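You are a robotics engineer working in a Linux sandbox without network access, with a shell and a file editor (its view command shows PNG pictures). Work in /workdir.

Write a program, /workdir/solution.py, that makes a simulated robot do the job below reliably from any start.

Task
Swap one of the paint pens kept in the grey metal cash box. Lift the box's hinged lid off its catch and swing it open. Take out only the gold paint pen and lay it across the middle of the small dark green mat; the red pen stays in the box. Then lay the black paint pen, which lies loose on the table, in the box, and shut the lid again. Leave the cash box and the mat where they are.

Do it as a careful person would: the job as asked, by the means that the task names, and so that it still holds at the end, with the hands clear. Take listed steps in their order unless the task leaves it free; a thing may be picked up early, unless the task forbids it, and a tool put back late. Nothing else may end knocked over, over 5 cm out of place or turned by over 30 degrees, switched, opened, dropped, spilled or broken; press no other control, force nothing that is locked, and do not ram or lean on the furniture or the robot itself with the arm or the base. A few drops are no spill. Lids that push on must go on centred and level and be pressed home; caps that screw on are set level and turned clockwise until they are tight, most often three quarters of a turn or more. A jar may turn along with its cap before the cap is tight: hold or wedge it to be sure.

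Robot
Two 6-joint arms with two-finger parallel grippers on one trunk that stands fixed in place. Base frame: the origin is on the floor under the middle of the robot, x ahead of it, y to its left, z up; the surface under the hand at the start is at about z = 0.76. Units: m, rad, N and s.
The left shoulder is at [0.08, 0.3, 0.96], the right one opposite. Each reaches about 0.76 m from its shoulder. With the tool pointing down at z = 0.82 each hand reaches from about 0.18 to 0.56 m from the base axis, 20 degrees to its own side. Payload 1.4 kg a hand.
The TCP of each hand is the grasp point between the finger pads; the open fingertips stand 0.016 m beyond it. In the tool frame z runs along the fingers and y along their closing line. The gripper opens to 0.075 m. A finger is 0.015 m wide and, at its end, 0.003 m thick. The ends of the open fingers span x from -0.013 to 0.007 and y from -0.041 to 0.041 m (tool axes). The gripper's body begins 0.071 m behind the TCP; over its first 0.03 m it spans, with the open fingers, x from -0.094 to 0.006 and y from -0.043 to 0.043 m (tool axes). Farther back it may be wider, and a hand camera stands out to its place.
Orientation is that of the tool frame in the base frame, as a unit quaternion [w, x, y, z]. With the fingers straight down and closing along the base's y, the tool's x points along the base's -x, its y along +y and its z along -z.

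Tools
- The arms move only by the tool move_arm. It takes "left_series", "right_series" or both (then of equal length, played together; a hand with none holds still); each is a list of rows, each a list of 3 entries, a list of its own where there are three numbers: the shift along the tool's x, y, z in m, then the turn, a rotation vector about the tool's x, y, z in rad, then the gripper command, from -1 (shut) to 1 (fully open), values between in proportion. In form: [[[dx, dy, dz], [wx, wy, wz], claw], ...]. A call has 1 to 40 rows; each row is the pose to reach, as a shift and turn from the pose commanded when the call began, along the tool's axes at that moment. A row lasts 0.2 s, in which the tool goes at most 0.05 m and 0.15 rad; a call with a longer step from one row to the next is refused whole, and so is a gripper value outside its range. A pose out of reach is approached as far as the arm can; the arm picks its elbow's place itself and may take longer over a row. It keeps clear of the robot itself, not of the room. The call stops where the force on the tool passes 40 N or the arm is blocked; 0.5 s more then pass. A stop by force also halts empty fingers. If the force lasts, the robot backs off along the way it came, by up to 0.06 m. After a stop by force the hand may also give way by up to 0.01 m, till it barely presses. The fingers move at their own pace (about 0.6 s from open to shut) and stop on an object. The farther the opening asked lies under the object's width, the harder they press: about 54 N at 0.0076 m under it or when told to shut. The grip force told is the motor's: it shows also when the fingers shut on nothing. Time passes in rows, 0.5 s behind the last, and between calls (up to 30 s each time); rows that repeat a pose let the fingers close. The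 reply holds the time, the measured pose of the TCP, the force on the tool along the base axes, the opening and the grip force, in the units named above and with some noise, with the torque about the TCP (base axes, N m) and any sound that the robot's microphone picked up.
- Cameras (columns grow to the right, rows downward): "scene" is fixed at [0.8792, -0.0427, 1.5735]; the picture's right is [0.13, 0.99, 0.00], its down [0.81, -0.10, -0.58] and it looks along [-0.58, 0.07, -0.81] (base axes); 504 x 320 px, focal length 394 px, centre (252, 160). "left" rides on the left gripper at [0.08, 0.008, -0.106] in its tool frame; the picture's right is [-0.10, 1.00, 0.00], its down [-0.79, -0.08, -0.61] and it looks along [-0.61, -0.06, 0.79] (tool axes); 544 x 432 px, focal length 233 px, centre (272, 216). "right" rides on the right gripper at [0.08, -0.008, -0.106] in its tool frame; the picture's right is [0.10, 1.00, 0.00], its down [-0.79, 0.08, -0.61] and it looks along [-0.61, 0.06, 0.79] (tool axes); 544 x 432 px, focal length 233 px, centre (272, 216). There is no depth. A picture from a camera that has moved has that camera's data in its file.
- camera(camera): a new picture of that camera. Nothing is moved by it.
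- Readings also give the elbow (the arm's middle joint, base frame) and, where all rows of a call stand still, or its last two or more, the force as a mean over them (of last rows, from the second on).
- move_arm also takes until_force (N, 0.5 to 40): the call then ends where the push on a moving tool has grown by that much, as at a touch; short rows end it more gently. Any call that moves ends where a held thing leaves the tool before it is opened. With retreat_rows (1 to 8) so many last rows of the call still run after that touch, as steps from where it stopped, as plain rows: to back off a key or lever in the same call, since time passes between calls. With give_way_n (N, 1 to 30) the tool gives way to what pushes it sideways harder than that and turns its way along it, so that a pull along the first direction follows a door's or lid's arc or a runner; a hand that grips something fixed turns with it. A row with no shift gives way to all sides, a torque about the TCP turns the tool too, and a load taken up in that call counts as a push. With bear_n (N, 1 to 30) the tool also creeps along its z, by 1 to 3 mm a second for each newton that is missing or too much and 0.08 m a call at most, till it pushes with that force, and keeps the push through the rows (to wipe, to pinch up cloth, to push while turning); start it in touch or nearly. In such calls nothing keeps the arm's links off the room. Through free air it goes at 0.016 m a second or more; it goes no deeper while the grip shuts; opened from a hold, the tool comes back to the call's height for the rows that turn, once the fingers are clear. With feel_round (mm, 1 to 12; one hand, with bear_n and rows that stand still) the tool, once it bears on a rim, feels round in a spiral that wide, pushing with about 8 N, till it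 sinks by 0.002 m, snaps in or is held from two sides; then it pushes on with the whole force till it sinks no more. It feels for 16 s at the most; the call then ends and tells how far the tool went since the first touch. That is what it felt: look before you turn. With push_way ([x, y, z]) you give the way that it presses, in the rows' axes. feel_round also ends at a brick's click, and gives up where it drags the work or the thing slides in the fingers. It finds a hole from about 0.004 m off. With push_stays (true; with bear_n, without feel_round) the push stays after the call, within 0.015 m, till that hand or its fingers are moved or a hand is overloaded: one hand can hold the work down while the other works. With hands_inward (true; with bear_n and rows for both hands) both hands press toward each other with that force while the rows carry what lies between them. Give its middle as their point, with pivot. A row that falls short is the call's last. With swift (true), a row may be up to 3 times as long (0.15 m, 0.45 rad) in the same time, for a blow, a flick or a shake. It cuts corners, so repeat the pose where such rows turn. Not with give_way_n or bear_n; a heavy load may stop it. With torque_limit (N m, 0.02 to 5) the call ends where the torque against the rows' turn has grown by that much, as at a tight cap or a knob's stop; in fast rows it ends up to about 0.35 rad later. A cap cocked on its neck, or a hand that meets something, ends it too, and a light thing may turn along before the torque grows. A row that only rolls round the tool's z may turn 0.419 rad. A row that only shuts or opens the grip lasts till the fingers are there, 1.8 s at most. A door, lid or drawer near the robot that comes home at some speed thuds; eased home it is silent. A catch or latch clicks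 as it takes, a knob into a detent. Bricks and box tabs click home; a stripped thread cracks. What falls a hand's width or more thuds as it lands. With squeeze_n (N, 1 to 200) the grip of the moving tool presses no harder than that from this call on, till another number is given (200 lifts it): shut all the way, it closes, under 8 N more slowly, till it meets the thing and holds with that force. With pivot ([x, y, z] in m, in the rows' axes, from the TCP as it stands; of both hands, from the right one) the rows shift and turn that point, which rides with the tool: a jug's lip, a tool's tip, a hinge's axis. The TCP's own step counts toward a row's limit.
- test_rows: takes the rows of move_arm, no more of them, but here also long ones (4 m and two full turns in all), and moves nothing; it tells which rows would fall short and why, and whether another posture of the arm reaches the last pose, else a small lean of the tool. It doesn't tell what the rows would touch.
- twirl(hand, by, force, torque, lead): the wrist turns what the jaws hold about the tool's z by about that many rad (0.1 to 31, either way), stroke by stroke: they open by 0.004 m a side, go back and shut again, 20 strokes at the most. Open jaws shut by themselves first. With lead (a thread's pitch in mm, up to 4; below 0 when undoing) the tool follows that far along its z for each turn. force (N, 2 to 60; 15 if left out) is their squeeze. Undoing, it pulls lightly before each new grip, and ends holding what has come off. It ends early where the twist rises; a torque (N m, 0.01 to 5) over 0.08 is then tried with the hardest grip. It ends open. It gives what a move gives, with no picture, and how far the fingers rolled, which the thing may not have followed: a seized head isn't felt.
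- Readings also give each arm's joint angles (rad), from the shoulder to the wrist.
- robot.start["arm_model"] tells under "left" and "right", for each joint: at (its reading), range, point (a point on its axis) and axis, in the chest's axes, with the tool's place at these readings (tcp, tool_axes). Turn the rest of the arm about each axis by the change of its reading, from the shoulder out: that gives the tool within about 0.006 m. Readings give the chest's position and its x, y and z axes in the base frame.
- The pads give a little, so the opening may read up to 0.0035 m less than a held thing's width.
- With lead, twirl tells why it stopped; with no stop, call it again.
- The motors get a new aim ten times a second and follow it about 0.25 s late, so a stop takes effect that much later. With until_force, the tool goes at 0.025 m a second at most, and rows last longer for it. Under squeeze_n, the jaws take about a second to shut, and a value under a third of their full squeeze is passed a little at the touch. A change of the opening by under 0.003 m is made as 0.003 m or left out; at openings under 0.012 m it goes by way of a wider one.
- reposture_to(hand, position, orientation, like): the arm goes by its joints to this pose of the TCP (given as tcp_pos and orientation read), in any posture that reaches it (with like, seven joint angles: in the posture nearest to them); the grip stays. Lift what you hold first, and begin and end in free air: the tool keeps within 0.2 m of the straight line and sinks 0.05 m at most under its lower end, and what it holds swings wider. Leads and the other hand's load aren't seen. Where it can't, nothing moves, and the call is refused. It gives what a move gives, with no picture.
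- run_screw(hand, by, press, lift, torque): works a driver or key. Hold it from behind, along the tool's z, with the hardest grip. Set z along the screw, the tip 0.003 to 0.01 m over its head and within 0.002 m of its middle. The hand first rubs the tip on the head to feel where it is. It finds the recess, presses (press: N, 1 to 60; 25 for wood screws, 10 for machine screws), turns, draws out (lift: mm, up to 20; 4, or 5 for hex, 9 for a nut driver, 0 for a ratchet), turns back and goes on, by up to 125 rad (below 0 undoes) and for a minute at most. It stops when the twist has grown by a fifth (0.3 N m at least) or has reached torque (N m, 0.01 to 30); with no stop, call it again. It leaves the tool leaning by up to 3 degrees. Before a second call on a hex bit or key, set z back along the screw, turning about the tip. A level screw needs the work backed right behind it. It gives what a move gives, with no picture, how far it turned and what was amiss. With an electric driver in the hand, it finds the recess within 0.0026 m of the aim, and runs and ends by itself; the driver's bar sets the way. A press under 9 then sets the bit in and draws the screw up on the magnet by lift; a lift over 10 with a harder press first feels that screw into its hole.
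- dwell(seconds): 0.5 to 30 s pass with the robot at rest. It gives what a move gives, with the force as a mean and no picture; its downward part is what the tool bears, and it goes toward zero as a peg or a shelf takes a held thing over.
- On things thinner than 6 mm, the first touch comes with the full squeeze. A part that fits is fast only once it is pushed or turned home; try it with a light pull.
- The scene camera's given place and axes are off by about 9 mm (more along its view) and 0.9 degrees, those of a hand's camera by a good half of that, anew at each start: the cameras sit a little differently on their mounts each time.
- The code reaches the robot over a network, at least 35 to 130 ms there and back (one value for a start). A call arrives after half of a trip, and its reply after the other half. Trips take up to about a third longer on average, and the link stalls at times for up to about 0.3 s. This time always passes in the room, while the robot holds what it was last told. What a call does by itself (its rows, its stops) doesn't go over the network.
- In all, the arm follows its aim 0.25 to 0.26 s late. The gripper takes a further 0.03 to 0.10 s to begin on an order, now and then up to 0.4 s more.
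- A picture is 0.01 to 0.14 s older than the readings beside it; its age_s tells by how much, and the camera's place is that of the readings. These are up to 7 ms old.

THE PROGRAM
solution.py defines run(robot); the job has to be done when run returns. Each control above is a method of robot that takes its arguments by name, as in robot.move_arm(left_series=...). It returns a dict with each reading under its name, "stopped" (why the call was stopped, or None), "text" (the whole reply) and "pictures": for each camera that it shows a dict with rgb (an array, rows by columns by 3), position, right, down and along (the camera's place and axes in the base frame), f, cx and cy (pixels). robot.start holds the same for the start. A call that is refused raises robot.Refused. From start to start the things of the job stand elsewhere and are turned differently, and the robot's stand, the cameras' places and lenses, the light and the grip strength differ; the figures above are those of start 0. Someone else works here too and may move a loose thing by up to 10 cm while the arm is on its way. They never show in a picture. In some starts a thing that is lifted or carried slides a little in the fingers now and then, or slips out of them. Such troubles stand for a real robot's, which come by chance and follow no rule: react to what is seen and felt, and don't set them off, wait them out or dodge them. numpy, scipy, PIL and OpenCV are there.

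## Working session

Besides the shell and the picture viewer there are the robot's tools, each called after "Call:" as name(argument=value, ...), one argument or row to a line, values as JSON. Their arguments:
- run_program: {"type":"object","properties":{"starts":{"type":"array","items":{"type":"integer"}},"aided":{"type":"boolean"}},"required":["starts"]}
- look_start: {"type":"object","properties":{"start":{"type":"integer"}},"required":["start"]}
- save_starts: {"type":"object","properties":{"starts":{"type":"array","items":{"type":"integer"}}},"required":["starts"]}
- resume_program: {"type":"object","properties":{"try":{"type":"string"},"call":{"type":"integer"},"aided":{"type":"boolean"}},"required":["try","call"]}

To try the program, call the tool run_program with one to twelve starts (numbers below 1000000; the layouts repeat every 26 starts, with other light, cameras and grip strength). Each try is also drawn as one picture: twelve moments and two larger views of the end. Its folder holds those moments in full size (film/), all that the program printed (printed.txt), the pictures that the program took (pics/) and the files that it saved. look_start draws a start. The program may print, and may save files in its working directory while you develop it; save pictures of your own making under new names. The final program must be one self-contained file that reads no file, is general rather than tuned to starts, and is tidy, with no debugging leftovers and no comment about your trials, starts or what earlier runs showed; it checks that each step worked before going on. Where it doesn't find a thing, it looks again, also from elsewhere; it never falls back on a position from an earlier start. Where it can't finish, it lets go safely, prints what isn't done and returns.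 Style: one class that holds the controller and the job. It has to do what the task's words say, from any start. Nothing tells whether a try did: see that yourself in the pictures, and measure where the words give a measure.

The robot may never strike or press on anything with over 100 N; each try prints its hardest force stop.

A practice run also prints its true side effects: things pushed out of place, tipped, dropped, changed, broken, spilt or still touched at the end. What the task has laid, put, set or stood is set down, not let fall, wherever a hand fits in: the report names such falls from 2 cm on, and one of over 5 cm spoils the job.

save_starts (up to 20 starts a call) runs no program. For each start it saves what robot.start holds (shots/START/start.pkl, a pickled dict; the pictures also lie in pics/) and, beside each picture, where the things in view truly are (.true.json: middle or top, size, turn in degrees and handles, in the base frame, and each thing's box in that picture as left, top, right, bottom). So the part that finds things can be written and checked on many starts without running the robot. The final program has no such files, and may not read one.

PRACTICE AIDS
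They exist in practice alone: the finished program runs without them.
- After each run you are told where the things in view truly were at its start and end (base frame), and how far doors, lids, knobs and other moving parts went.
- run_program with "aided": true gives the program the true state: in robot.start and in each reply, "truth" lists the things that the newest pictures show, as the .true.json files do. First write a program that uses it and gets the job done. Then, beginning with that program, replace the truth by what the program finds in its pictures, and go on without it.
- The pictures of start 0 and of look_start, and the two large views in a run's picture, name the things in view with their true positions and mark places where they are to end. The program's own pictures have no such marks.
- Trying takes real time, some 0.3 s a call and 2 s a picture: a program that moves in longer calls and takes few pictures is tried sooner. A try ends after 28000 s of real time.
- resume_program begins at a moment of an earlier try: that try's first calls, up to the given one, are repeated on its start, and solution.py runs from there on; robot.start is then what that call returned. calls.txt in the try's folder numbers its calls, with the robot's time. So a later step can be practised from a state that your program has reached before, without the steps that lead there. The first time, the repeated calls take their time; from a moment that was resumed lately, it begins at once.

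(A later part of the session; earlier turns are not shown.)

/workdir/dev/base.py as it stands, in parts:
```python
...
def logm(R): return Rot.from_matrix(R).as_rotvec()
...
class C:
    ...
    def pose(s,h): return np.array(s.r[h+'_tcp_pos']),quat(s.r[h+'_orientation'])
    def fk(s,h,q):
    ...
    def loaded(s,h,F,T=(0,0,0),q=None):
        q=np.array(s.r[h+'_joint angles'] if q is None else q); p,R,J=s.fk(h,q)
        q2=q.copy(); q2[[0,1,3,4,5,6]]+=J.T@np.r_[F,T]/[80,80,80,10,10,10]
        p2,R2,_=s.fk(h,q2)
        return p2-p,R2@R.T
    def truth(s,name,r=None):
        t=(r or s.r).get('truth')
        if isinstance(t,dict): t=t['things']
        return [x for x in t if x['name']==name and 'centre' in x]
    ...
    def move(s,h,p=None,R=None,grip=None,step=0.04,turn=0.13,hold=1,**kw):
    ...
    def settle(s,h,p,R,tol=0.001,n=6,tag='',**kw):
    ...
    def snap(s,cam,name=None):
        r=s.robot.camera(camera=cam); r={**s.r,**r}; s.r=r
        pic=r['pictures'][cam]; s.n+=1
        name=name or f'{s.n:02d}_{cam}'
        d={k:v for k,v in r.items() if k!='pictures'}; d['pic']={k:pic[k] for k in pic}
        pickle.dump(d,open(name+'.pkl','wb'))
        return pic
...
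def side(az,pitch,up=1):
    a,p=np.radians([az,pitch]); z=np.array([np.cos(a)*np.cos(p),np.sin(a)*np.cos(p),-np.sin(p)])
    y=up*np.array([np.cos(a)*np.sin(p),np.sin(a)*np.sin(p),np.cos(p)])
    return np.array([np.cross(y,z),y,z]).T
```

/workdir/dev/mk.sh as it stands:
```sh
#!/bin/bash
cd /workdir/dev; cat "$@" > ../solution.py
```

View /workdir/pics/v.png

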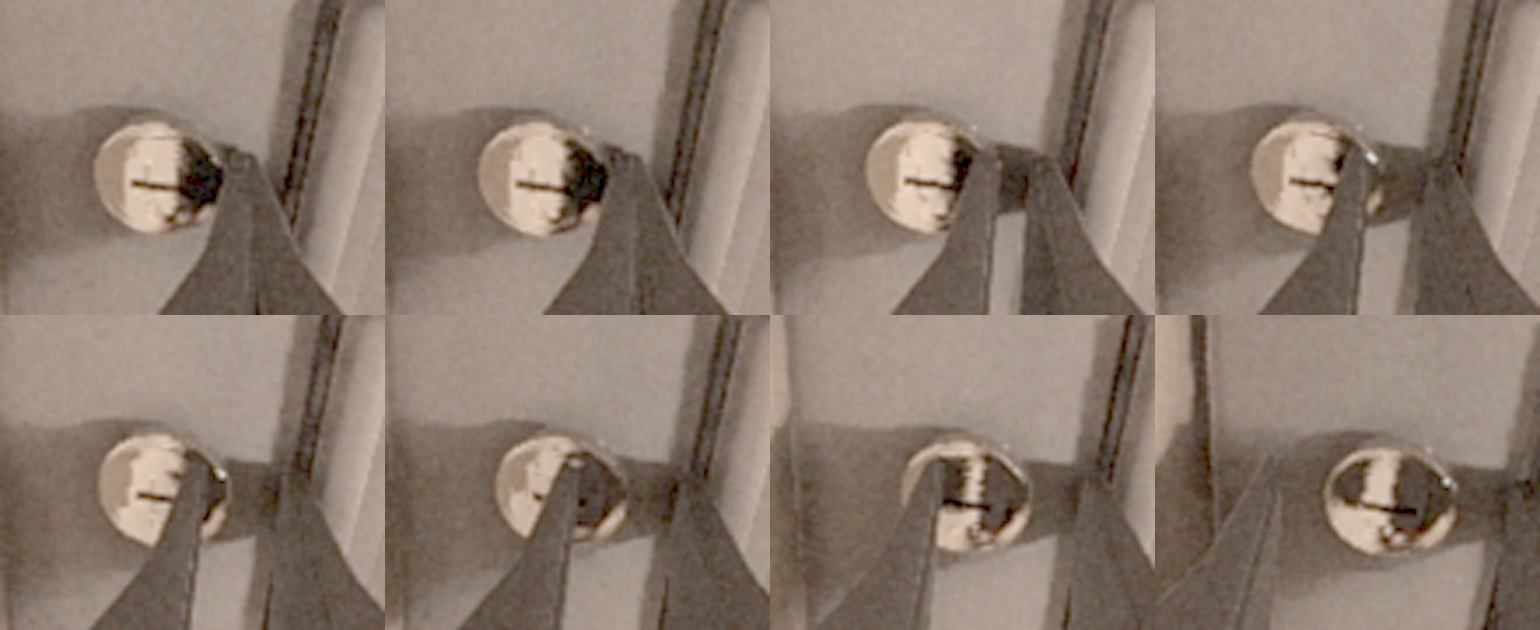

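```bash
cd /workdir/dev; cat > e9.py <<'E'
def run(robot):
    c=C(robot)
    h='right'
    c.move(h,[0.40,-0.27,0.92],grip=-1)
    c.move(h,[0.47,-0.13,0.88],side(70,25))
    c.move(h,[0.47,-0.10,0.83],side(80,5))
    pc,Rc=c.cmd[h]; q0=np.array(c.r[h+'_joint angles']); p0,R0,J=c.fk(h,q0)
    for k,j in enumerate([0,1,3,4,5,6]):
        pm0,Rm0=c.pose(h); out=[]
        seq=list(range(0,31,3))+list(np.arange(31,40,1))+list(range(36,-4,-3))
        for d in seq:
            q=q0.copy(); q[j]+=d/1000; p,R,_=c.fk(h,q)
            c.move(h,pc+p-p0,R@R0.T@Rc,hold=0)
            pm,Rm=c.pose(h)
            e=np.r_[pm-pm0,logm(Rm@Rm0.T)*0.03]; a=J[:,k]*[1,1,1,.03,.03,.03]
            out.append(f'{d}:{1000*(e@a)/(a@a):.1f}')
        print(j,np.linalg.norm(J[:3,k]).round(2),' '.join(out))
        c.move(h,pc,Rc)
    print(c.r[h+'_orientation'],c.r[h+'_joint angles'])
E
./mk.sh base.py e9.py; python3 -m py_compile ../solution.py
```

```text
(no output)
```

Call:
run_program(
  starts=[13],
)

```text
start 13: the program ran to its end; ended at 174 s after 213 calls; force stops 0; side effects: none; picture: runs/015_start13/film.png
truly, at the start (base frame, m): cash box lid middle [0.47, 0.048, 0.836], turned to -0.0 degrees (shut 0.0, open 105.0); small craft mat middle [0.467, -0.333, 0.761], turned -62.0 degrees; paint pen middle [0.336, -0.13, 0.766], turned -90.0 degrees; paint pen cap middle [0.283, -0.131, 0.766], turned -90.0 degrees; tape backing middle [0.574, -0.186, 0.76], its own corners [[0.61, -0.166, 0.76], [0.536, -0.17, 0.76], [0.538, -0.206, 0.76], [0.613, -0.202, 0.76]], 100% lying open; tape backing middle [0.627, -0.293, 0.76], its own corners [[0.63, -0.266, 0.76], [0.603, -0.28, 0.76], [0.624, -0.319, 0.76], [0.651, -0.305, 0.76]], 100% lying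 open; 50 dollar hang tag middle [0.402, 0.537, 0.76], turned -177.0 degrees; 35 dollar hang tag middle [0.345, 0.537, 0.76], turned 180.0 degrees; cash box middle [0.47, 0.05, 0.786], turned 0.0 degrees; ribbon offcut middle [0.64, -0.417, 0.762]; packed bath pouf middle [0.646, 0.467, 0.815], turned -86.0 degrees; fern gift bow middle [0.653, 0.441, 0.986], turned -88.0 degrees; body mist bottle middle [0.7, 0.409, 0.855], turned -85.0 degrees; fern gift bag middle [0.686, 0.451, 0.861]; bottle cap middle [0.694, 0.484, 0.914], turned -83.0 degrees; shower gel bottle middle [0.694, 0.484, 0.837], turned -83.0 degrees
truly, at the end (base frame, m): cash box lid middle [0.47, 0.048, 0.836], turned to -0.0 degrees (shut 0.0, open 105.0); small craft mat middle [0.467, -0.333, 0.761], turned -62.0 degrees; paint pen middle [0.336, -0.13, 0.766], turned -90.0 degrees; tape backing middle [0.574, -0.186, 0.76], its own corners [[0.61, -0.166, 0.76], [0.536, -0.17, 0.76], [0.538, -0.206, 0.76], [0.613, -0.202, 0.76]], 100% lying open; cash box middle [0.47, 0.05, 0.786], turned 0.0 degrees; paint pen cap middle [0.283, -0.131, 0.766], turned -90.0 degrees; tape roll middle [0.661, -0.08, 0.769], turned -90.0 degrees; 25 dollar price card middle [0.7, -0.023, 0.761], its own corners [[0.693, 0.027, 0.76], [0.66, -0.055, 0.76], [0.707, -0.074, 0.76], [0.741, 0.008, 0.76]], 100% lying open; 35 dollar price card middle [0.705, -0.028, 0.762], its own corners [[0.693, 0.021, 0.761], [0.669, -0.064, 0.761], [0.718, -0.078, 0.76], [0.742, 0.007, 0.761]], 100% lying open; tape backing middle [0.627, -0.293, 0.76], its own corners [[0.63, -0.266, 0.76], [0.603, -0.28, 0.76], [0.624, -0.319, 0.76], [0.651, -0.305, 0.76]], 100% lying open; 50 dollar price card middle [0.71, -0.034,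 0.762], its own corners [[0.694, 0.015, 0.762], [0.676, -0.072, 0.761], [0.726, -0.082, 0.76], [0.744, 0.005, 0.761]], 100% lying open; 50 dollar hang tag middle [0.402, 0.537, 0.76], turned -177.0 degrees; 35 dollar hang tag middle [0.345, 0.537, 0.76], turned 180.0 degrees; leaflet middle [0.726, -0.196, 0.761], its own corners [[0.816, -0.177, 0.76], [0.678, -0.118, 0.76], [0.637, -0.215, 0.76], [0.774, -0.274, 0.76]], 100% lying open; leaflet middle [0.728, -0.2, 0.762], its own corners [[0.819, -0.189, 0.761], [0.687, -0.118, 0.761], [0.637, -0.211, 0.761], [0.769, -0.282, 0.761]], 100% lying open; cellophane sleeve middle [0.724, -0.212, 0.76], its own corners [[0.84, -0.197, 0.76], [0.672, -0.108, 0.76], [0.608, -0.227, 0.76], [0.776, -0.316, 0.76]], 100% lying open
truly, parts that move: cash box lid turns from 0 (shut) to 105 (open) degrees: -0 at the start, -0 to -0 on the way, -0 at the end
0 0.46 0:-0.1 3:0.8 6:4.6 9:8.3 12:11.8 15:13.9 18:15.0 21:17.7 24:23.0 27:26.8 30:28.4 31:29.8 32:29.8 33:31.9 34:32.5 35:36.0 36:35.9 37:36.0 38:38.6 39:38.6 36:37.4 33:36.2 30:35.2 27:33.2 24:32.1 21:28.9 18:25.0 15:23.1 12:19.8 9:16.4 6:13.1 3:8.6 0:7.9 -3:1.5
1 0.42 0:0.1 3:0.5 6:0.3 9:4.1 12:5.8 15:8.2 18:11.3 21:15.2 24:17.2 27:21.3 30:22.6 31:22.7 32:23.0 33:25.4 34:26.7 35:26.7 36:31.3 37:32.5 38:34.1 39:34.4 36:34.6 33:34.1 30:34.1 27:34.4 24:34.7 21:34.6 18:34.4 15:34.4 12:32.2 9:32.0 6:28.8 3:27.9 0:21.5 -3:20.5
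3 0.32 0:-0.2 3:-0.2 6:0.7 9:3.3 12:3.5 15:5.9 18:11.4 21:11.5 24:11.7 27:14.5 30:18.3 31:21.6 32:21.4 33:26.9 34:26.5 35:26.5 36:27.0 37:26.8 38:27.0 39:28.1 36:28.1 33:27.7 30:26.8 27:27.7 24:27.9 21:26.5 18:24.7 15:18.3 12:15.1 9:11.2 6:6.5 3:6.7 0:4.0 -3:1.3
4 0.08 0:-0.6 3:1.9 6:1.9 9:1.9 12:2.9 15:10.7 18:11.1 21:9.6 24:17.0 27:17.1 30:16.9 31:17.8 32:16.9 33:16.9 34:16.3 35:15.6 36:16.1 37:21.3 38:20.4 39:20.4 36:20.4 33:17.5 30:16.5 27:14.6 24:15.5 21:12.7 18:11.2 15:10.5 12:2.2 9:3.0 6:3.0 3:-1.6 0:-6.0 -3:-6.9
5 0.17 0:0.5 3:0.3 6:5.0 9:5.6 12:8.5 15:8.5 18:8.5 21:16.8 24:17.8 27:20.4 30:21.7 31:21.3 32:34.6 33:34.6 34:34.6 35:35.7 36:35.4 37:35.7 38:36.9 39:36.9 36:36.2 33:35.5 30:36.0 27:33.3 24:30.9 21:29.9 18:28.4 15:27.6 12:27.6 9:20.5 6:20.0 3:18.6 0:8.9 -3:4.2
6 0.04 0:1.5 3:1.1 6:0.9 9:-0.1 12:32.0 15:28.4 18:28.9 21:28.1 24:26.7 27:26.7 30:28.2 31:17.0 32:14.6 33:14.6 34:14.6 35:18.5 36:18.5 37:20.0 38:18.7 39:56.7 36:59.1 33:59.4 30:62.9 27:62.9 24:62.9 21:62.9 18:69.0 15:69.0 12:38.5 9:40.5 6:38.6 3:42.0 0:41.2 -3:51.5
[0.06, 0.065, 0.733, 0.675] [0.068, 1.037, 0.0, 1.901, -1.038, 0.258, 1.255]
```

```bash
cd /workdir/dev; cat > e7.py <<'E'
def run(robot):
    c=C(robot)
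    b=np.array(c.truth('cash box')[0]['centre'])
    h='right'
    R=side(88,3)
    c.move(h,[0.40,-0.27,0.92],grip=-1)
    c.move(h,[b[0],b[1]-0.18,0.88],side(70,25))
    off=R@[-0.003,0,0.016]
    def rel():
        p,Rm=c.pose(h); b=c.truth('cash box')[0]['centre']
        return (p+Rm@[-0.003,0,0.016]-[b[0],b[1],0]).round(4)
    for z in(0.8105,0.8095,0.8115,0.8125):
        c.snap(h); b=np.array(c.truth('cash box')[0]['centre'])
        c.move(h,grip=-1,hold=3)
        for y in(-0.10,-0.093,-0.088):
            c.settle(h,np.array([b[0],b[1]+y,z])-off,R,tol=0.0008,n=12)
        print('pre',z,rel())
        for k in range(1,12):
            pc,Rc=c.cmd[h]; e=np.array([b[0],0,z])-off-c.pose(h)[0]
            c.move(h,pc+[0.5*e[0],0.002,0.5*e[2]],Rc,hold=0)
            if c.truth('cash box')[0]['centre'][1]>b[1]+0.0005: break
        print('in',rel())
        c.snap(h,f'in{z}')
        for g in(-0.85,-0.75,-0.65,-0.55):
            c.move(h,grip=g,hold=4); print(g,rel(),c.r[h+'_finger_gap'],c.r[h+'_grasp_force'],c.truth('cash box lid')[0]['now'],c.r['text'].split('\n')[-1][:60])
        c.snap(h,f'op{z}')
        if c.truth('cash box lid')[0]['now']>0.5: break
        c.move(h,grip=-1,hold=3)
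        c.move(h,c.cmd[h][0]-[0,0.025,0])
E
./mk.sh base.py e7.py; python3 -m py_compile ../solution.py
```

```text
(no output)
```

Call:
run_program(
  starts=[10],
  aided=true,
)

```text
start 10: the program ran to its end; ended at 129 s after 143 calls; force stops 0; side effects: none; picture: runs/016_start10/film.png
truly, at the start (base frame, m): cash box lid middle [0.47, 0.048, 0.836], turned to -0.0 degrees (shut 0.0, open 105.0); small craft mat middle [0.414, -0.207, 0.761], turned -32.0 degrees; paint pen middle [0.336, -0.13, 0.766], turned -90.0 degrees; paint pen cap middle [0.283, -0.131, 0.766], turned -90.0 degrees; tape backing middle [0.574, -0.186, 0.76], its own corners [[0.61, -0.166, 0.76], [0.536, -0.17, 0.76], [0.538, -0.206, 0.76], [0.613, -0.202, 0.76]], 100% lying open; tape backing middle [0.627, -0.293, 0.76], its own corners [[0.63, -0.266, 0.76], [0.603, -0.28, 0.76], [0.624, -0.319, 0.76], [0.651, -0.305, 0.76]], 100% lying open; 50 dollar hang tag middle [0.402, 0.537, 0.76], turned -177.0 degrees; 35 dollar hang tag middle [0.345, 0.537, 0.76], turned 180.0 degrees; cash box middle [0.47, 0.05, 0.786], turned 0.0 degrees; packed bath pouf middle [0.646, 0.467, 0.815], turned -86.0 degrees; fern gift bow middle [0.653, 0.441, 0.986], turned -88.0 degrees; fern gift bag middle [0.686, 0.451, 0.861]; bottle cap middle [0.694, 0.484, 0.914], turned -83.0 degrees; shower gel bottle middle [0.694, 0.484, 0.837], turned -83.0 degrees; cellophane sleeve middle [0.724, -0.212, 0.76], its own corners [[0.84, -0.197, 0.76], [0.672, -0.108, 0.76], [0.608, -0.227, 0.76], [0.776, -0.316, 0.76]], 100% lying open; tape roll middle [0.661, -0.08, 0.769], turned -90.0 degrees
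truly, at the end (base frame, m): cash box lid middle [0.47, 0.056, 0.836], turned to -0.0 degrees (shut 0.0, open 105.0); small craft mat middle [0.414, -0.207, 0.761], turned -32.0 degrees; paint pen middle [0.336, -0.13, 0.766], turned -90.0 degrees; cash box middle [0.47, 0.059, 0.786], turned -1.0 degrees; tape backing middle [0.574, -0.186, 0.76], its own corners [[0.61, -0.166, 0.76], [0.536, -0.17, 0.76], [0.538, -0.206, 0.76], [0.613, -0.202, 0.76]], 100% lying open; tape roll middle [0.661, -0.08, 0.769], turned -90.0 degrees; paint pen cap middle [0.283, -0.131, 0.766], turned -90.0 degrees; 50 dollar hang tag middle [0.402, 0.537, 0.76], turned -177.0 degrees; 35 dollar hang tag middle [0.345, 0.537, 0.76], turned 180.0 degrees; leaflet middle [0.726, -0.196, 0.761], its own corners [[0.816, -0.177, 0.76], [0.678, -0.118, 0.76], [0.637, -0.215, 0.76], [0.774, -0.274, 0.76]], 100% lying open; leaflet middle [0.728, -0.2, 0.762], its own corners [[0.819, -0.189, 0.761], [0.687, -0.118, 0.761], [0.637, -0.211, 0.761], [0.769, -0.282, 0.761]], 100% lying open; cellophane sleeve middle [0.724, -0.212, 0.76], its own corners [[0.84, -0.197, 0.76], [0.672, -0.108, 0.76], [0.608, -0.227, 0.76], [0.776, -0.316, 0.76]], 100% lying open; packed bath pouf middle [0.646, 0.467, 0.815], turned -86.0 degrees; fern gift bow middle [0.653, 0.441, 0.986], turned -88.0 degrees; fern gift bag middle [0.686, 0.451, 0.861]; bottle cap middle [0.694, 0.484, 0.914], turned -83.0 degrees
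truly, parts that move: cash box lid turns from 0 (shut) to 105 (open) degrees: -0 at the start, -0 to 0.1 on the way, -0 at the end
pre 0.8105 [ 0.0003 -0.0876  0.81  ]
in [ 0.     -0.086   0.8104]
-0.85 [-0.0005 -0.0859  0.8097] 0.0059 0.1 -0.0 chest axes: [[1.0, 0.0, 0.0], [0.0, 1.0, 0.0001], [0.0, -0.0
-0.75 [-0.0009 -0.0864  0.8072] 0.0097 0.0 -0.0 chest axes: [[1.0, 0.0, 0.0], [0.0, 1.0, 0.0001], [0.0, -0.0
-0.65 [-0.0007 -0.0862  0.8068] 0.0125 0.1 0.0 chest axes: [[1.0, 0.0, 0.0], [0.0, 1.0, 0.0001], [0.0, -0.0
-0.55 [-0.0013 -0.0868  0.8055] 0.0163 0.0 0.0 chest axes: [[1.0, 0.0, -0.0001], [0.0, 1.0, 0.0], [0.0001, 
pre 0.8095 [ 0.0001 -0.0877  0.809 ]
in [-0.0002 -0.0857  0.8094]
-0.85 [ 0.0003 -0.0871  0.8097] 0.0059 0.1 -0.0 chest axes: [[1.0, 0.0, 0.0], [0.0, 1.0, 0.0], [0.0, 0.0, 1.
-0.75 [ 0.0002 -0.0872  0.808 ] 0.0099 0.0 -0.0 chest axes: [[1.0, 0.0, 0.0], [0.0, 1.0, 0.0], [0.0, 0.0, 1.
-0.65 [ 0.0002 -0.0871  0.8067] 0.0128 0.0 -0.0 chest axes: [[1.0, 0.0, 0.0], [0.0, 1.0, 0.0], [0.0, 0.0, 1.
-0.55 [-0.0004 -0.087   0.8047] 0.0167 0.1 -0.0 chest axes: [[1.0, 0.0, 0.0], [0.0, 1.0, 0.0], [0.0, 0.0, 1.
pre 0.8115 [ 0.0002 -0.0878  0.8118]
in [-0.0003 -0.0856  0.8118]
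-0.85 [-0.0005 -0.0875  0.8091] 0.0059 0.0 -0.0 chest axes: [[1.0, 0.0, 0.0], [0.0, 1.0, 0.0], [0.0, 0.0, 1.
-0.75 [-0.0007 -0.087   0.8081] 0.0099 0.1 -0.0 chest axes: [[1.0, 0.0, 0.0], [0.0, 1.0, 0.0], [0.0, 0.0, 1.
-0.65 [-0.0013 -0.0874  0.8068] 0.0128 0.2 -0.0 chest axes: [[1.0, 0.0, 0.0], [0.0, 1.0, 0.0], [0.0, 0.0, 1.
-0.55 [-0.0022 -0.0875  0.804 ] 0.0167 0.0 -0.0 chest axes: [[1.0, 0.0, 0.0], [0.0, 1.0, 0.0], [0.0, 0.0, 1.
pre 0.8125 [-0.0004 -0.0879  0.8131]
in [-0.0011 -0.0866  0.8129]
-0.85 [-0.0012 -0.0867  0.8105] 0.0057 0.0 -0.0 chest axes: [[1.0, 0.0, 0.0], [0.0, 1.0, 0.0], [0.0, 0.0, 1.
-0.75 [-0.0007 -0.0876  0.8088] 0.0092 0.0 0.0 chest axes: [[1.0, 0.0, -0.0001], [0.0, 1.0, 0.0], [0.0001, 
-0.65 [-0.0011 -0.0876  0.8068] 0.013 0.1 0.0 chest axes: [[1.0, 0.0, 0.0], [0.0, 1.0, 0.0], [0.0, 0.0, 1.
-0.55 [-0.0014 -0.0877  0.8054] 0.0165 0.0 0.1 chest axes: [[1.0, 0.0, -0.0001], [0.0, 1.0, 0.0], [0.0001,
```

```bash
cd /workdir/dev; cat > e10.py <<'E'
def run(robot):
    c=C(robot)
    b=np.array(c.truth('cash box')[0]['centre'])
    h='right'
    R=side(90,8)
    c.move(h,[0.40,-0.27,0.92],grip=-1)
    c.move(h,[b[0],b[1]-0.18,0.88],side(70,25))
    off=R@[-0.003,0,0.016]
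    def rel():
        p,Rm=c.pose(h); b=c.truth('cash box')[0]['centre']
        return (p+Rm@[-0.003,0,0.016]-[b[0],b[1],0]).round(4)
    for x,z in[(0,0.796),(0,0.801),(0,0.805),(0,0.809),(0.025,0.797),(0.025,0.803),(0.025,0.808),(0.025,0.811),(-0.05,0.797),(-0.05,0.809),(-0.05,0.82),(0,0.82),(0,0.828)]:
        c.snap('scene'); b=np.array(c.truth('cash box')[0]['centre'])
        for y in(-0.105,-0.097):
            c.settle(h,np.array([b[0]+x,b[1]+y,z])-off,R,tol=0.0012,n=8)
        for k in range(1,22):
            pc,Rc=c.cmd[h]; e=np.array([b[0]+x,0,z])-off-c.pose(h)[0]
            c.move(h,pc+[0.5*e[0],0.002,0.5*e[2]],Rc,hold=0)
            if c.truth('cash box')[0]['centre'][1]>b[1]+0.0005: break
        print('in',x,z,rel(),c.truth('cash box')[0]['yaw'])
        c.move(h,c.cmd[h][0]-[0,0.025,0])
E
./mk.sh base.py e10.py; python3 -m py_compile ../solution.py
```

```text
(no output)
```

Call:
run_program(
  starts=[20],
  aided=true,
)

```text
start 20: the program ran to its end; ended at 209 s after 260 calls; force stops 0; side effects: none; picture: runs/017_start20/film.png
truly, at the start (base frame, m): cash box lid middle [0.47, 0.148, 0.836], turned to -0.0 degrees (shut 0.0, open 105.0); small craft mat middle [0.457, -0.002, 0.761], turned -88.0 degrees; paint pen middle [0.336, -0.03, 0.766], turned -90.0 degrees; cash box middle [0.47, 0.15, 0.786], turned 0.0 degrees; ribbon offcut middle [0.64, -0.317, 0.762]; tape backing middle [0.627, -0.193, 0.76], its own corners [[0.63, -0.166, 0.76], [0.603, -0.18, 0.76], [0.624, -0.219, 0.76], [0.651, -0.205, 0.76]], 100% lying open; tape backing middle [0.574, -0.086, 0.76], its own corners [[0.61, -0.066, 0.76], [0.536, -0.07, 0.76], [0.538, -0.106, 0.76], [0.613, -0.102, 0.76]], 100% lying open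; paint pen cap middle [0.283, -0.031, 0.766], turned -90.0 degrees; soap box middle [0.665, -0.506, 0.79], turned -164.0 degrees; 50 dollar hang tag middle [0.402, 0.637, 0.76], turned -177.0 degrees; packed bath pouf middle [0.646, 0.567, 0.815], turned -86.0 degrees; body mist bottle middle [0.7, 0.509, 0.855], turned -85.0 degrees; curling ribbon coil middle [0.732, 0.188, 0.772]; fern gift bow middle [0.653, 0.541, 0.986], turned -88.0 degrees; curling ribbon middle [0.735, 0.185, 0.763]; 25 dollar hang tag middle [0.288, 0.637, 0.76], turned 177.0 degrees
truly, at the end (base frame, m): cash box lid middle [0.474, 0.166, 0.836], turned to -0.0 degrees (shut 0.0, open 105.0); small craft mat middle [0.435, -0.021, 0.761], turned -88.0 degrees; cash box middle [0.474, 0.168, 0.786], turned 1.0 degrees; tape backing middle [0.574, -0.086, 0.76], its own corners [[0.61, -0.066, 0.76], [0.536, -0.07, 0.76], [0.538, -0.106, 0.76], [0.613, -0.102, 0.76]], 100% lying open; tape roll middle [0.661, 0.02, 0.769], turned -90.0 degrees; 25 dollar price card middle [0.7, 0.077, 0.761], its own corners [[0.693, 0.127, 0.76], [0.66, 0.045, 0.76], [0.707, 0.026, 0.76], [0.741, 0.108, 0.76]], 100% lying open; 35 dollar price card middle [0.705, 0.072, 0.762], its own corners [[0.693, 0.121, 0.761], [0.669, 0.036, 0.761], [0.718, 0.022, 0.76], [0.742, 0.107, 0.761]], 100% lying open; 50 dollar price card middle [0.71, 0.066, 0.762], its own corners [[0.694, 0.115, 0.762], [0.676, 0.028, 0.761], [0.726, 0.018, 0.76], [0.744, 0.105, 0.761]], 100% lying open; tape backing middle [0.627, -0.193, 0.76], its own corners [[0.63, -0.166, 0.76], [0.603, -0.18, 0.76], [0.624, -0.219, 0.76], [0.651, -0.205, 0.76]], 100% lying open; leaflet middle [0.726, -0.096, 0.761], its own corners [[0.816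, -0.077, 0.76], [0.678, -0.018, 0.76], [0.637, -0.115, 0.76], [0.774, -0.174, 0.76]], 100% lying open; curling ribbon coil middle [0.732, 0.188, 0.772]; leaflet middle [0.728, -0.1, 0.762], its own corners [[0.819, -0.089, 0.761], [0.687, -0.018, 0.761], [0.637, -0.111, 0.761], [0.769, -0.182, 0.761]], 100% lying open; curling ribbon middle [0.735, 0.185, 0.763]; cellophane sleeve middle [0.724, -0.112, 0.76], its own corners [[0.84, -0.097, 0.76], [0.672, -0.008, 0.76], [0.608, -0.127, 0.76], [0.776, -0.216, 0.76]], 100% lying open; curling ribbon coil middle [0.776, 0.107, 0.779]; 50 dollar hang tag middle [0.402, 0.637, 0.76], turned -177.0 degrees
truly, parts that move: cash box lid turns from 0 (shut) to 105 (open) degrees: -0 at the start, -0 to -0 on the way, -0 at the end
in 0 0.796 [ 0.0004 -0.0837  0.7956] 0.0
in 0 0.801 [-0.0004 -0.0845  0.801 ] 0.0
in 0 0.805 [ 0.     -0.0856  0.8049] 0.0
in 0 0.809 [-0.0005 -0.0853  0.8091] 0.0
in 0.025 0.797 [ 0.0248 -0.0845  0.7976] 0.0
in 0.025 0.803 [ 0.0262 -0.0842  0.8032] 1.0
in 0.025 0.808 [ 0.0272 -0.0861  0.8141] 1.0
in 0.025 0.811 [ 0.0259 -0.0855  0.8105] 1.0
in -0.05 0.797 [-0.0508 -0.0857  0.7973] 1.0
in -0.05 0.809 [-0.0483 -0.0865  0.8138] 1.0
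in -0.05 0.82 [-0.05   -0.0847  0.8215] 0.0
in 0 0.82 [-0.0028 -0.0924  0.8189] 0.0
in 0 0.828 [-0.0008 -0.0918  0.827 ] 1.0
```

```bash
cd /workdir/dev; cat > e11.py <<'E'
def run(robot):
    c=C(robot)
    b=np.array(c.truth('cash box')[0]['centre'])
    h='right'
    R=side(85,15)
    c.move(h,[0.40,-0.27,0.92],grip=-1)
    c.move(h,[b[0],b[1]-0.18,0.88],side(70,25))
    off=R@[-0.003,0,0.016]
    for y in(-0.10,-0.086):
        c.settle(h,np.array([b[0],b[1]+y,0.807])-off,R,tol=0.0012,n=8)
    c.snap('scene')
    p0,R0=c.pose(h)
    for F in np.arange(3,12,1.):
        dp,dR=c.loaded(h,[0,1.5,F]); p,R=c.pose(h)
        c.move(h,np.array([p0[0],p0[1]+0.001,p[2]])+dp,dR@R0,step=0.01,turn=0.06)
        l=c.truth('cash box lid')[0]['now']; bb=c.truth('cash box')[0]
        print(F,round(c.pose(h)[0][2]-p0[2],4),l,bb['centre'],bb['tilt'],end=' | ')
        if c.pose(h)[0][2]>p0[2]+0.016: break
E
./mk.sh base.py e11.py; python3 -m py_compile ../solution.py
```

```text
(no output)
```

Call:
run_program(
  starts=[0,3,13,23],
  aided=true,
)

```text
start 0: the program ran to its end; ended at 17 s after 16 calls; force stops 0; side effects: none; picture: runs/018_start0/film.png
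truly, at the start (base frame, m): cash box lid middle [0.52, 0.098, 0.836], turned to -0.0 degrees (shut 0.0, open 105.0); small craft mat middle [0.524, -0.116, 0.761], turned 78.0 degrees; paint pen middle [0.386, -0.08, 0.766], turned -90.0 degrees; paint pen cap middle [0.333, -0.081, 0.766], turned -90.0 degrees; cash box middle [0.52, 0.1, 0.786], turned 0.0 degrees; paint pen middle [0.536, 0.1, 0.77], turned -90.0 degrees; tape backing middle [0.624, -0.136, 0.76], its own corners [[0.66, -0.116, 0.76], [0.586, -0.12, 0.76], [0.588, -0.156, 0.76], [0.663, -0.152, 0.76]], 100% lying open; tape backing middle [0.677, -0.243, 0.76], its own corners [[0.68, -0.216, 0.76], [0.653, -0.23, 0.76], [0.674, -0.269, 0.76], [0.701, -0.255, 0.76]], 100% lying open; 35 dollar hang tag middle [0.395, 0.587, 0.76], turned 180.0 degrees; 50 dollar hang tag middle [0.452, 0.587, 0.76], turned -177.0 degrees; 25 dollar hang tag middle [0.338, 0.587, 0.76], turned 177.0 degrees; ribbon offcut middle [0.69, -0.367, 0.762]; paper scrap middle [0.683, -0.502, 0.761], its own corners [[0.729, -0.466, 0.76], [0.624, -0.5, 0.76], [0.636, -0.538, 0.76], [0.741, -0.504, 0.76]], 100% lying open; packed bath pouf middle [0.696, 0.517, 0.815], turned -86.0 degrees; fern gift bow middle [0.703, 0.491, 0.986], turned -88.0 degrees; body mist bottle middle [0.75, 0.459, 0.855], turned -85.0 degrees
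truly, at the end (base frame, m): cash box lid middle [0.52, 0.098, 0.836], turned to -0.0 degrees (shut 0.0, open 105.0); small craft mat middle [0.524, -0.116, 0.761], turned 78.0 degrees; paint pen middle [0.386, -0.08, 0.766], turned -90.0 degrees; cash box middle [0.52, 0.1, 0.786], turned 0.0 degrees; tape backing middle [0.624, -0.136, 0.76], its own corners [[0.66, -0.116, 0.76], [0.586, -0.12, 0.76], [0.588, -0.156, 0.76], [0.663, -0.152, 0.76]], 100% lying open; tape roll middle [0.711, -0.03, 0.769], turned -90.0 degrees; paint pen cap middle [0.333, -0.081, 0.766], turned -90.0 degrees; 25 dollar price card middle [0.75, 0.027, 0.761], its own corners [[0.743, 0.077, 0.76], [0.71, -0.005, 0.76], [0.757, -0.024, 0.76], [0.791, 0.058, 0.76]], 100% lying open; 35 dollar price card middle [0.755, 0.022, 0.762], its own corners [[0.743, 0.071, 0.761], [0.719, -0.014, 0.761], [0.768, -0.028, 0.76], [0.792, 0.057, 0.761]], 100% lying open; 50 dollar price card middle [0.76, 0.016, 0.762], its own corners [[0.744, 0.065, 0.762], [0.726, -0.022, 0.761], [0.776, -0.032, 0.76], [0.794, 0.055, 0.761]], 100% lying open; tape backing middle [0.677, -0.243, 0.76], its own corners [[0.68, -0.216, 0.76], [0.653, -0.23, 0.76], [0.674, -0.269, 0.76], [0.701, -0.255, 0.76]], 100% lying open; leaflet middle [0.776, -0.146, 0.761], its own corners [[0.866, -0.127, 0.76], [0.728, -0.068, 0.76], [0.687, -0.165, 0.76], [0.824, -0.224, 0.76]], 100% lying open; leaflet middle [0.778, -0.15, 0.762], its own corners [[0.869, -0.139, 0.761], [0.737, -0.068, 0.761], [0.687, -0.161, 0.761], [0.819, -0.232, 0.761]], 100% lying open; cellophane sleeve middle [0.774, -0.162, 0.76], its own corners [[0.89, -0.147, 0.76], [0.722, -0.058, 0.76], [0.658, -0.177, 0.76], [0.826, -0.266, 0.76]], 100%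 lying open; 35 dollar hang tag middle [0.395, 0.587, 0.76], turned 180.0 degrees; 50 dollar hang tag middle [0.452, 0.587, 0.76], turned -177.0 degrees
truly, parts that move: cash box lid turns from 0 (shut) to 105 (open) degrees: -0 at the start, -0 to 0.1 on the way, -0 at the end
3.0 0.0074 -0.0 [0.52, 0.1, 0.786] 0 | 4.0 0.0105 0.0 [0.52, 0.1, 0.786] 0 | 5.0 0.0118 0.0 [0.52, 0.1, 0.786] 0 | 6.0 0.0121 0.1 [0.52, 0.1, 0.787] 0 | 7.0 0.0418 -0.0 [0.52, 0.1, 0.786] 0 |

start 3: the program ran to its end; ended at 22 s after 21 calls; force stops 0; side effects: cash box lid is still touched; picture: runs/018_start3/film.png
truly, at the start (base frame, m): cash box lid middle [0.47, 0.098, 0.836], turned to -0.0 degrees (shut 0.0, open 105.0); small craft mat middle [0.392, -0.227, 0.761], turned 138.0 degrees; paint pen middle [0.336, -0.08, 0.766], turned -90.0 degrees; cash box middle [0.47, 0.1, 0.786], turned 0.0 degrees; tape backing middle [0.627, -0.243, 0.76], its own corners [[0.63, -0.216, 0.76], [0.603, -0.23, 0.76], [0.624, -0.269, 0.76], [0.651, -0.255, 0.76]], 100% lying open; tape backing middle [0.574, -0.136, 0.76], its own corners [[0.61, -0.116, 0.76], [0.536, -0.12, 0.76], [0.538, -0.156, 0.76], [0.613, -0.152, 0.76]], 100% lying open; paint pen cap middle [0.283, -0.081, 0.766], turned -90.0 degrees; ribbon offcut middle [0.64, -0.367, 0.762]; 50 dollar hang tag middle [0.402, 0.587, 0.76], turned -177.0 degrees; 35 dollar hang tag middle [0.345, 0.587, 0.76], turned 180.0 degrees; 25 dollar hang tag middle [0.288, 0.587, 0.76], turned 177.0 degrees; paper scrap middle [0.633, -0.502, 0.761], its own corners [[0.679, -0.466, 0.76], [0.574, -0.5, 0.76], [0.586, -0.538, 0.76], [0.691, -0.504, 0.76]], 100% lying open; packed bath pouf middle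 [0.646, 0.517, 0.815], turned -86.0 degrees; fern gift bow middle [0.653, 0.491, 0.986], turned -88.0 degrees; body mist bottle middle [0.7, 0.459, 0.855], turned -85.0 degrees; water glass middle [0.3, -0.633, 0.813], turned -90.0 degrees
truly, at the end (base frame, m): cash box lid middle [0.47, 0.106, 0.842], turned to 0.1 degrees (shut 0.0, open 105.0); small craft mat middle [0.392, -0.227, 0.761], turned 138.0 degrees; paint pen middle [0.336, -0.08, 0.766], turned -90.0 degrees; cash box middle [0.47, 0.105, 0.792], turned 0.0 degrees; tape backing middle [0.574, -0.136, 0.76], its own corners [[0.61, -0.116, 0.76], [0.536, -0.12, 0.76], [0.538, -0.156, 0.76], [0.613, -0.152, 0.76]], 100% lying open; paint pen cap middle [0.283, -0.081, 0.766], turned -90.0 degrees; tape roll middle [0.661, -0.03, 0.769], turned -90.0 degrees; 25 dollar price card middle [0.7, 0.027, 0.761], its own corners [[0.693, 0.077, 0.76], [0.66, -0.005, 0.76], [0.707, -0.024, 0.76], [0.741, 0.058, 0.76]], 100% lying open; 35 dollar price card middle [0.705, 0.022, 0.762], its own corners [[0.693, 0.071, 0.761], [0.669, -0.014, 0.761], [0.718, -0.028, 0.76], [0.742, 0.057, 0.761]], 100% lying open; 50 dollar price card middle [0.71, 0.016, 0.762], its own corners [[0.694, 0.065, 0.762], [0.676, -0.022, 0.761], [0.726, -0.032, 0.76], [0.744, 0.055, 0.761]], 100% lying open; tape backing middle [0.627, -0.243, 0.76], its own corners [[0.63, -0.216, 0.76], [0.603, -0.23, 0.76], [0.624, -0.269, 0.76], [0.651, -0.255, 0.76]], 100% lying open; leaflet middle [0.726, -0.146, 0.761], its own corners [[0.816, -0.127, 0.76], [0.678, -0.068, 0.76], [0.637, -0.165, 0.76], [0.774, -0.224, 0.76]], 100% lying open; 50 dollar hang tag middle [0.402, 0.587, 0.76], turned -177.0 degrees; leaflet middle [0.728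, -0.15, 0.762], its own corners [[0.819, -0.139, 0.761], [0.687, -0.068, 0.761], [0.637, -0.161, 0.761], [0.769, -0.232, 0.761]], 100% lying open; 35 dollar hang tag middle [0.345, 0.587, 0.76], turned 180.0 degrees; cellophane sleeve middle [0.724, -0.162, 0.76], its own corners [[0.84, -0.147, 0.76], [0.672, -0.058, 0.76], [0.608, -0.177, 0.76], [0.776, -0.266, 0.76]], 100% lying open
truly, parts that move: cash box lid turns from 0 (shut) to 105 (open) degrees: -0 at the start, -0 to 0.1 on the way, 0.1 at the end
3.0 0.0004 -0.0 [0.47, 0.102, 0.786] 0 | 4.0 0.002 -0.0 [0.47, 0.102, 0.786] 0 | 5.0 0.0066 -0.0 [0.47, 0.103, 0.786] 0 | 6.0 0.0078 0.0 [0.47, 0.103, 0.787] 0 | 7.0 0.0083 0.1 [0.47, 0.103, 0.787] 0 | 8.0 0.0119 0.1 [0.47, 0.104, 0.788] 1 | 9.0 0.019 0.1 [0.47, 0.105, 0.792] 4 |

start 13: the program ran to its end; ended at 21 s after 21 calls; force stops 0; side effects: cash box lid is still touched; picture: runs/018_start13/film.png
truly, at the start (base frame, m): cash box lid middle [0.47, 0.048, 0.836], turned to -0.0 degrees (shut 0.0, open 105.0); small craft mat middle [0.467, -0.333, 0.761], turned -62.0 degrees; paint pen middle [0.336, -0.13, 0.766], turned -90.0 degrees; paint pen cap middle [0.283, -0.131, 0.766], turned -90.0 degrees; tape backing middle [0.574, -0.186, 0.76], its own corners [[0.61, -0.166, 0.76], [0.536, -0.17, 0.76], [0.538, -0.206, 0.76], [0.613, -0.202, 0.76]], 100% lying open; tape backing middle [0.627, -0.293, 0.76], its own corners [[0.63, -0.266, 0.76], [0.603, -0.28, 0.76], [0.624, -0.319, 0.76], [0.651, -0.305, 0.76]], 100% lying open; 50 dollar hang tag middle [0.402, 0.537, 0.76], turned -177.0 degrees; 35 dollar hang tag middle [0.345, 0.537, 0.76], turned 180.0 degrees; cash box middle [0.47, 0.05, 0.786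], turned 0.0 degrees; ribbon offcut middle [0.64, -0.417, 0.762]; packed bath pouf middle [0.646, 0.467, 0.815], turned -86.0 degrees; fern gift bow middle [0.653, 0.441, 0.986], turned -88.0 degrees; body mist bottle middle [0.7, 0.409, 0.855], turned -85.0 degrees; fern gift bag middle [0.686, 0.451, 0.861]; bottle cap middle [0.694, 0.484, 0.914], turned -83.0 degrees; shower gel bottle middle [0.694, 0.484, 0.837], turned -83.0 degrees
truly, at the end (base frame, m): cash box lid middle [0.47, 0.052, 0.847], turned to 7.3 degrees (shut 0.0, open 105.0); small craft mat middle [0.467, -0.333, 0.761], turned -62.0 degrees; paint pen middle [0.336, -0.13, 0.766], turned -90.0 degrees; cash box middle [0.47, 0.051, 0.786], turned 0.0 degrees; tape backing middle [0.574, -0.186, 0.76], its own corners [[0.61, -0.166, 0.76], [0.536, -0.17, 0.76], [0.538, -0.206, 0.76], [0.613, -0.202, 0.76]], 100% lying open; paint pen cap middle [0.283, -0.131, 0.766], turned -90.0 degrees; tape roll middle [0.661, -0.08, 0.769], turned -90.0 degrees; 25 dollar price card middle [0.7, -0.023, 0.761], its own corners [[0.693, 0.027, 0.76], [0.66, -0.055, 0.76], [0.707, -0.074, 0.76], [0.741, 0.008, 0.76]], 100% lying open; 35 dollar price card middle [0.705, -0.028, 0.762], its own corners [[0.693, 0.021, 0.761], [0.669, -0.064, 0.761], [0.718, -0.078, 0.76], [0.742, 0.007, 0.761]], 100% lying open; 50 dollar price card middle [0.71, -0.034, 0.762], its own corners [[0.694, 0.015, 0.762], [0.676, -0.072, 0.761], [0.726, -0.082, 0.76], [0.744, 0.005, 0.761]], 100% lying open; 50 dollar hang tag middle [0.402, 0.537, 0.76], turned -177.0 degrees; 35 dollar hang tag middle [0.345, 0.537, 0.76], turned 180.0 degrees; tape backing middle [0.627, -0.293, 0.76], its own corners [[0.63, -0.266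, 0.76], [0.603, -0.28, 0.76], [0.624, -0.319, 0.76], [0.651, -0.305, 0.76]], 100% lying open; packed bath pouf middle [0.646, 0.467, 0.815], turned -86.0 degrees; leaflet middle [0.726, -0.196, 0.761], its own corners [[0.816, -0.177, 0.76], [0.678, -0.118, 0.76], [0.637, -0.215, 0.76], [0.774, -0.274, 0.76]], 100% lying open; leaflet middle [0.728, -0.2, 0.762], its own corners [[0.819, -0.189, 0.761], [0.687, -0.118, 0.761], [0.637, -0.211, 0.761], [0.769, -0.282, 0.761]], 100% lying open
truly, parts that move: cash box lid turns from 0 (shut) to 105 (open) degrees: -0 at the start, -0 to 7.3 on the way, 7.3 at the end
3.0 0.0029 -0.0 [0.47, 0.05, 0.786] 0 | 4.0 0.0032 0.0 [0.47, 0.05, 0.786] 0 | 5.0 0.0035 0.1 [0.47, 0.05, 0.786] 0 | 6.0 0.0046 0.4 [0.47, 0.05, 0.787] 0 | 7.0 0.0092 2.0 [0.47, 0.051, 0.786] 0 | 8.0 0.025 7.3 [0.47, 0.051, 0.786] 0 |

start 23: the program ran to its end; ended at 25 s after 27 calls; force stops 0; side effects: cash box lid is still touched; picture: runs/018_start23/film.png
truly, at the start (base frame, m): cash box lid middle [0.47, 0.148, 0.836], turned to -0.0 degrees (shut 0.0, open 105.0); small craft mat middle [0.406, -0.133, 0.761], turned -153.0 degrees; paint pen middle [0.336, -0.03, 0.766], turned -90.0 degrees; cash box middle [0.47, 0.15, 0.786], turned 0.0 degrees; ribbon offcut middle [0.64, -0.317, 0.762]; tape backing middle [0.627, -0.193, 0.76], its own corners [[0.63, -0.166, 0.76], [0.603, -0.18, 0.76], [0.624, -0.219, 0.76], [0.651, -0.205, 0.76]], 100% lying open; paper scrap middle [0.633, -0.452, 0.761], its own corners [[0.679, -0.416, 0.76], [0.574, -0.45, 0.76], [0.586, -0.488, 0.76], [0.691, -0.454, 0.76]], 100% lying open; tape backing middle [0.574, -0.086, 0.76], its own corners [[0.61, -0.066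, 0.76], [0.536, -0.07, 0.76], [0.538, -0.106, 0.76], [0.613, -0.102, 0.76]], 100% lying open; water glass middle [0.3, -0.583, 0.813], turned -90.0 degrees; paint pen cap middle [0.283, -0.031, 0.766], turned -90.0 degrees; soap box middle [0.665, -0.506, 0.79], turned -164.0 degrees; empty gift bag middle [0.415, -0.665, 0.861]; 50 dollar hang tag middle [0.402, 0.637, 0.76], turned -177.0 degrees; 35 dollar hang tag middle [0.345, 0.637, 0.76], turned 180.0 degrees; packed bath pouf middle [0.646, 0.567, 0.815], turned -86.0 degrees; clear cap middle [0.7, 0.509, 0.934], turned -85.0 degrees
truly, at the end (base frame, m): cash box lid middle [0.471, 0.157, 0.839], turned to 0.1 degrees (shut 0.0, open 105.0); small craft mat middle [0.406, -0.133, 0.761], turned -153.0 degrees; paint pen middle [0.336, -0.03, 0.766], turned -90.0 degrees; cash box middle [0.471, 0.158, 0.788], turned 0.0 degrees; tape backing middle [0.574, -0.086, 0.76], its own corners [[0.61, -0.066, 0.76], [0.536, -0.07, 0.76], [0.538, -0.106, 0.76], [0.613, -0.102, 0.76]], 100% lying open; tape roll middle [0.661, 0.02, 0.769], turned -90.0 degrees; paint pen cap middle [0.283, -0.031, 0.766], turned -90.0 degrees; 25 dollar price card middle [0.7, 0.077, 0.761], its own corners [[0.693, 0.127, 0.76], [0.66, 0.045, 0.76], [0.707, 0.026, 0.76], [0.741, 0.108, 0.76]], 100% lying open; 35 dollar price card middle [0.705, 0.072, 0.762], its own corners [[0.693, 0.121, 0.761], [0.669, 0.036, 0.761], [0.718, 0.022, 0.76], [0.742, 0.107, 0.761]], 100% lying open; 50 dollar price card middle [0.71, 0.066, 0.762], its own corners [[0.694, 0.115, 0.762], [0.676, 0.028, 0.761], [0.726, 0.018, 0.76], [0.744, 0.105, 0.761]], 100% lying open; curling ribbon coil middle [0.732, 0.188, 0.772]; tape backing middle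 [0.627, -0.193, 0.76], its own corners [[0.63, -0.166, 0.76], [0.603, -0.18, 0.76], [0.624, -0.219, 0.76], [0.651, -0.205, 0.76]], 100% lying open; leaflet middle [0.726, -0.096, 0.761], its own corners [[0.816, -0.077, 0.76], [0.678, -0.018, 0.76], [0.637, -0.115, 0.76], [0.774, -0.174, 0.76]], 100% lying open; leaflet middle [0.728, -0.1, 0.762], its own corners [[0.819, -0.089, 0.761], [0.687, -0.018, 0.761], [0.637, -0.111, 0.761], [0.769, -0.182, 0.761]], 100% lying open; cellophane sleeve middle [0.724, -0.112, 0.76], its own corners [[0.84, -0.097, 0.76], [0.672, -0.008, 0.76], [0.608, -0.127, 0.76], [0.776, -0.216, 0.76]], 100% lying open; 50 dollar hang tag middle [0.402, 0.637, 0.76], turned -177.0 degrees
truly, parts that move: cash box lid turns from 0 (shut) to 105 (open) degrees: -0 at the start, -0 to 0.1 on the way, 0.1 at the end
3.0 0.0015 -0.0 [0.47, 0.154, 0.786] 0 | 4.0 0.0036 -0.0 [0.471, 0.155, 0.786] 0 | 5.0 0.008 -0.0 [0.471, 0.156, 0.786] 0 | 6.0 0.0132 0.1 [0.471, 0.157, 0.787] 0 | 7.0 0.0149 0.1 [0.471, 0.157, 0.787] 0 | 8.0 0.0182 0.1 [0.471, 0.158, 0.788] 1 |
```

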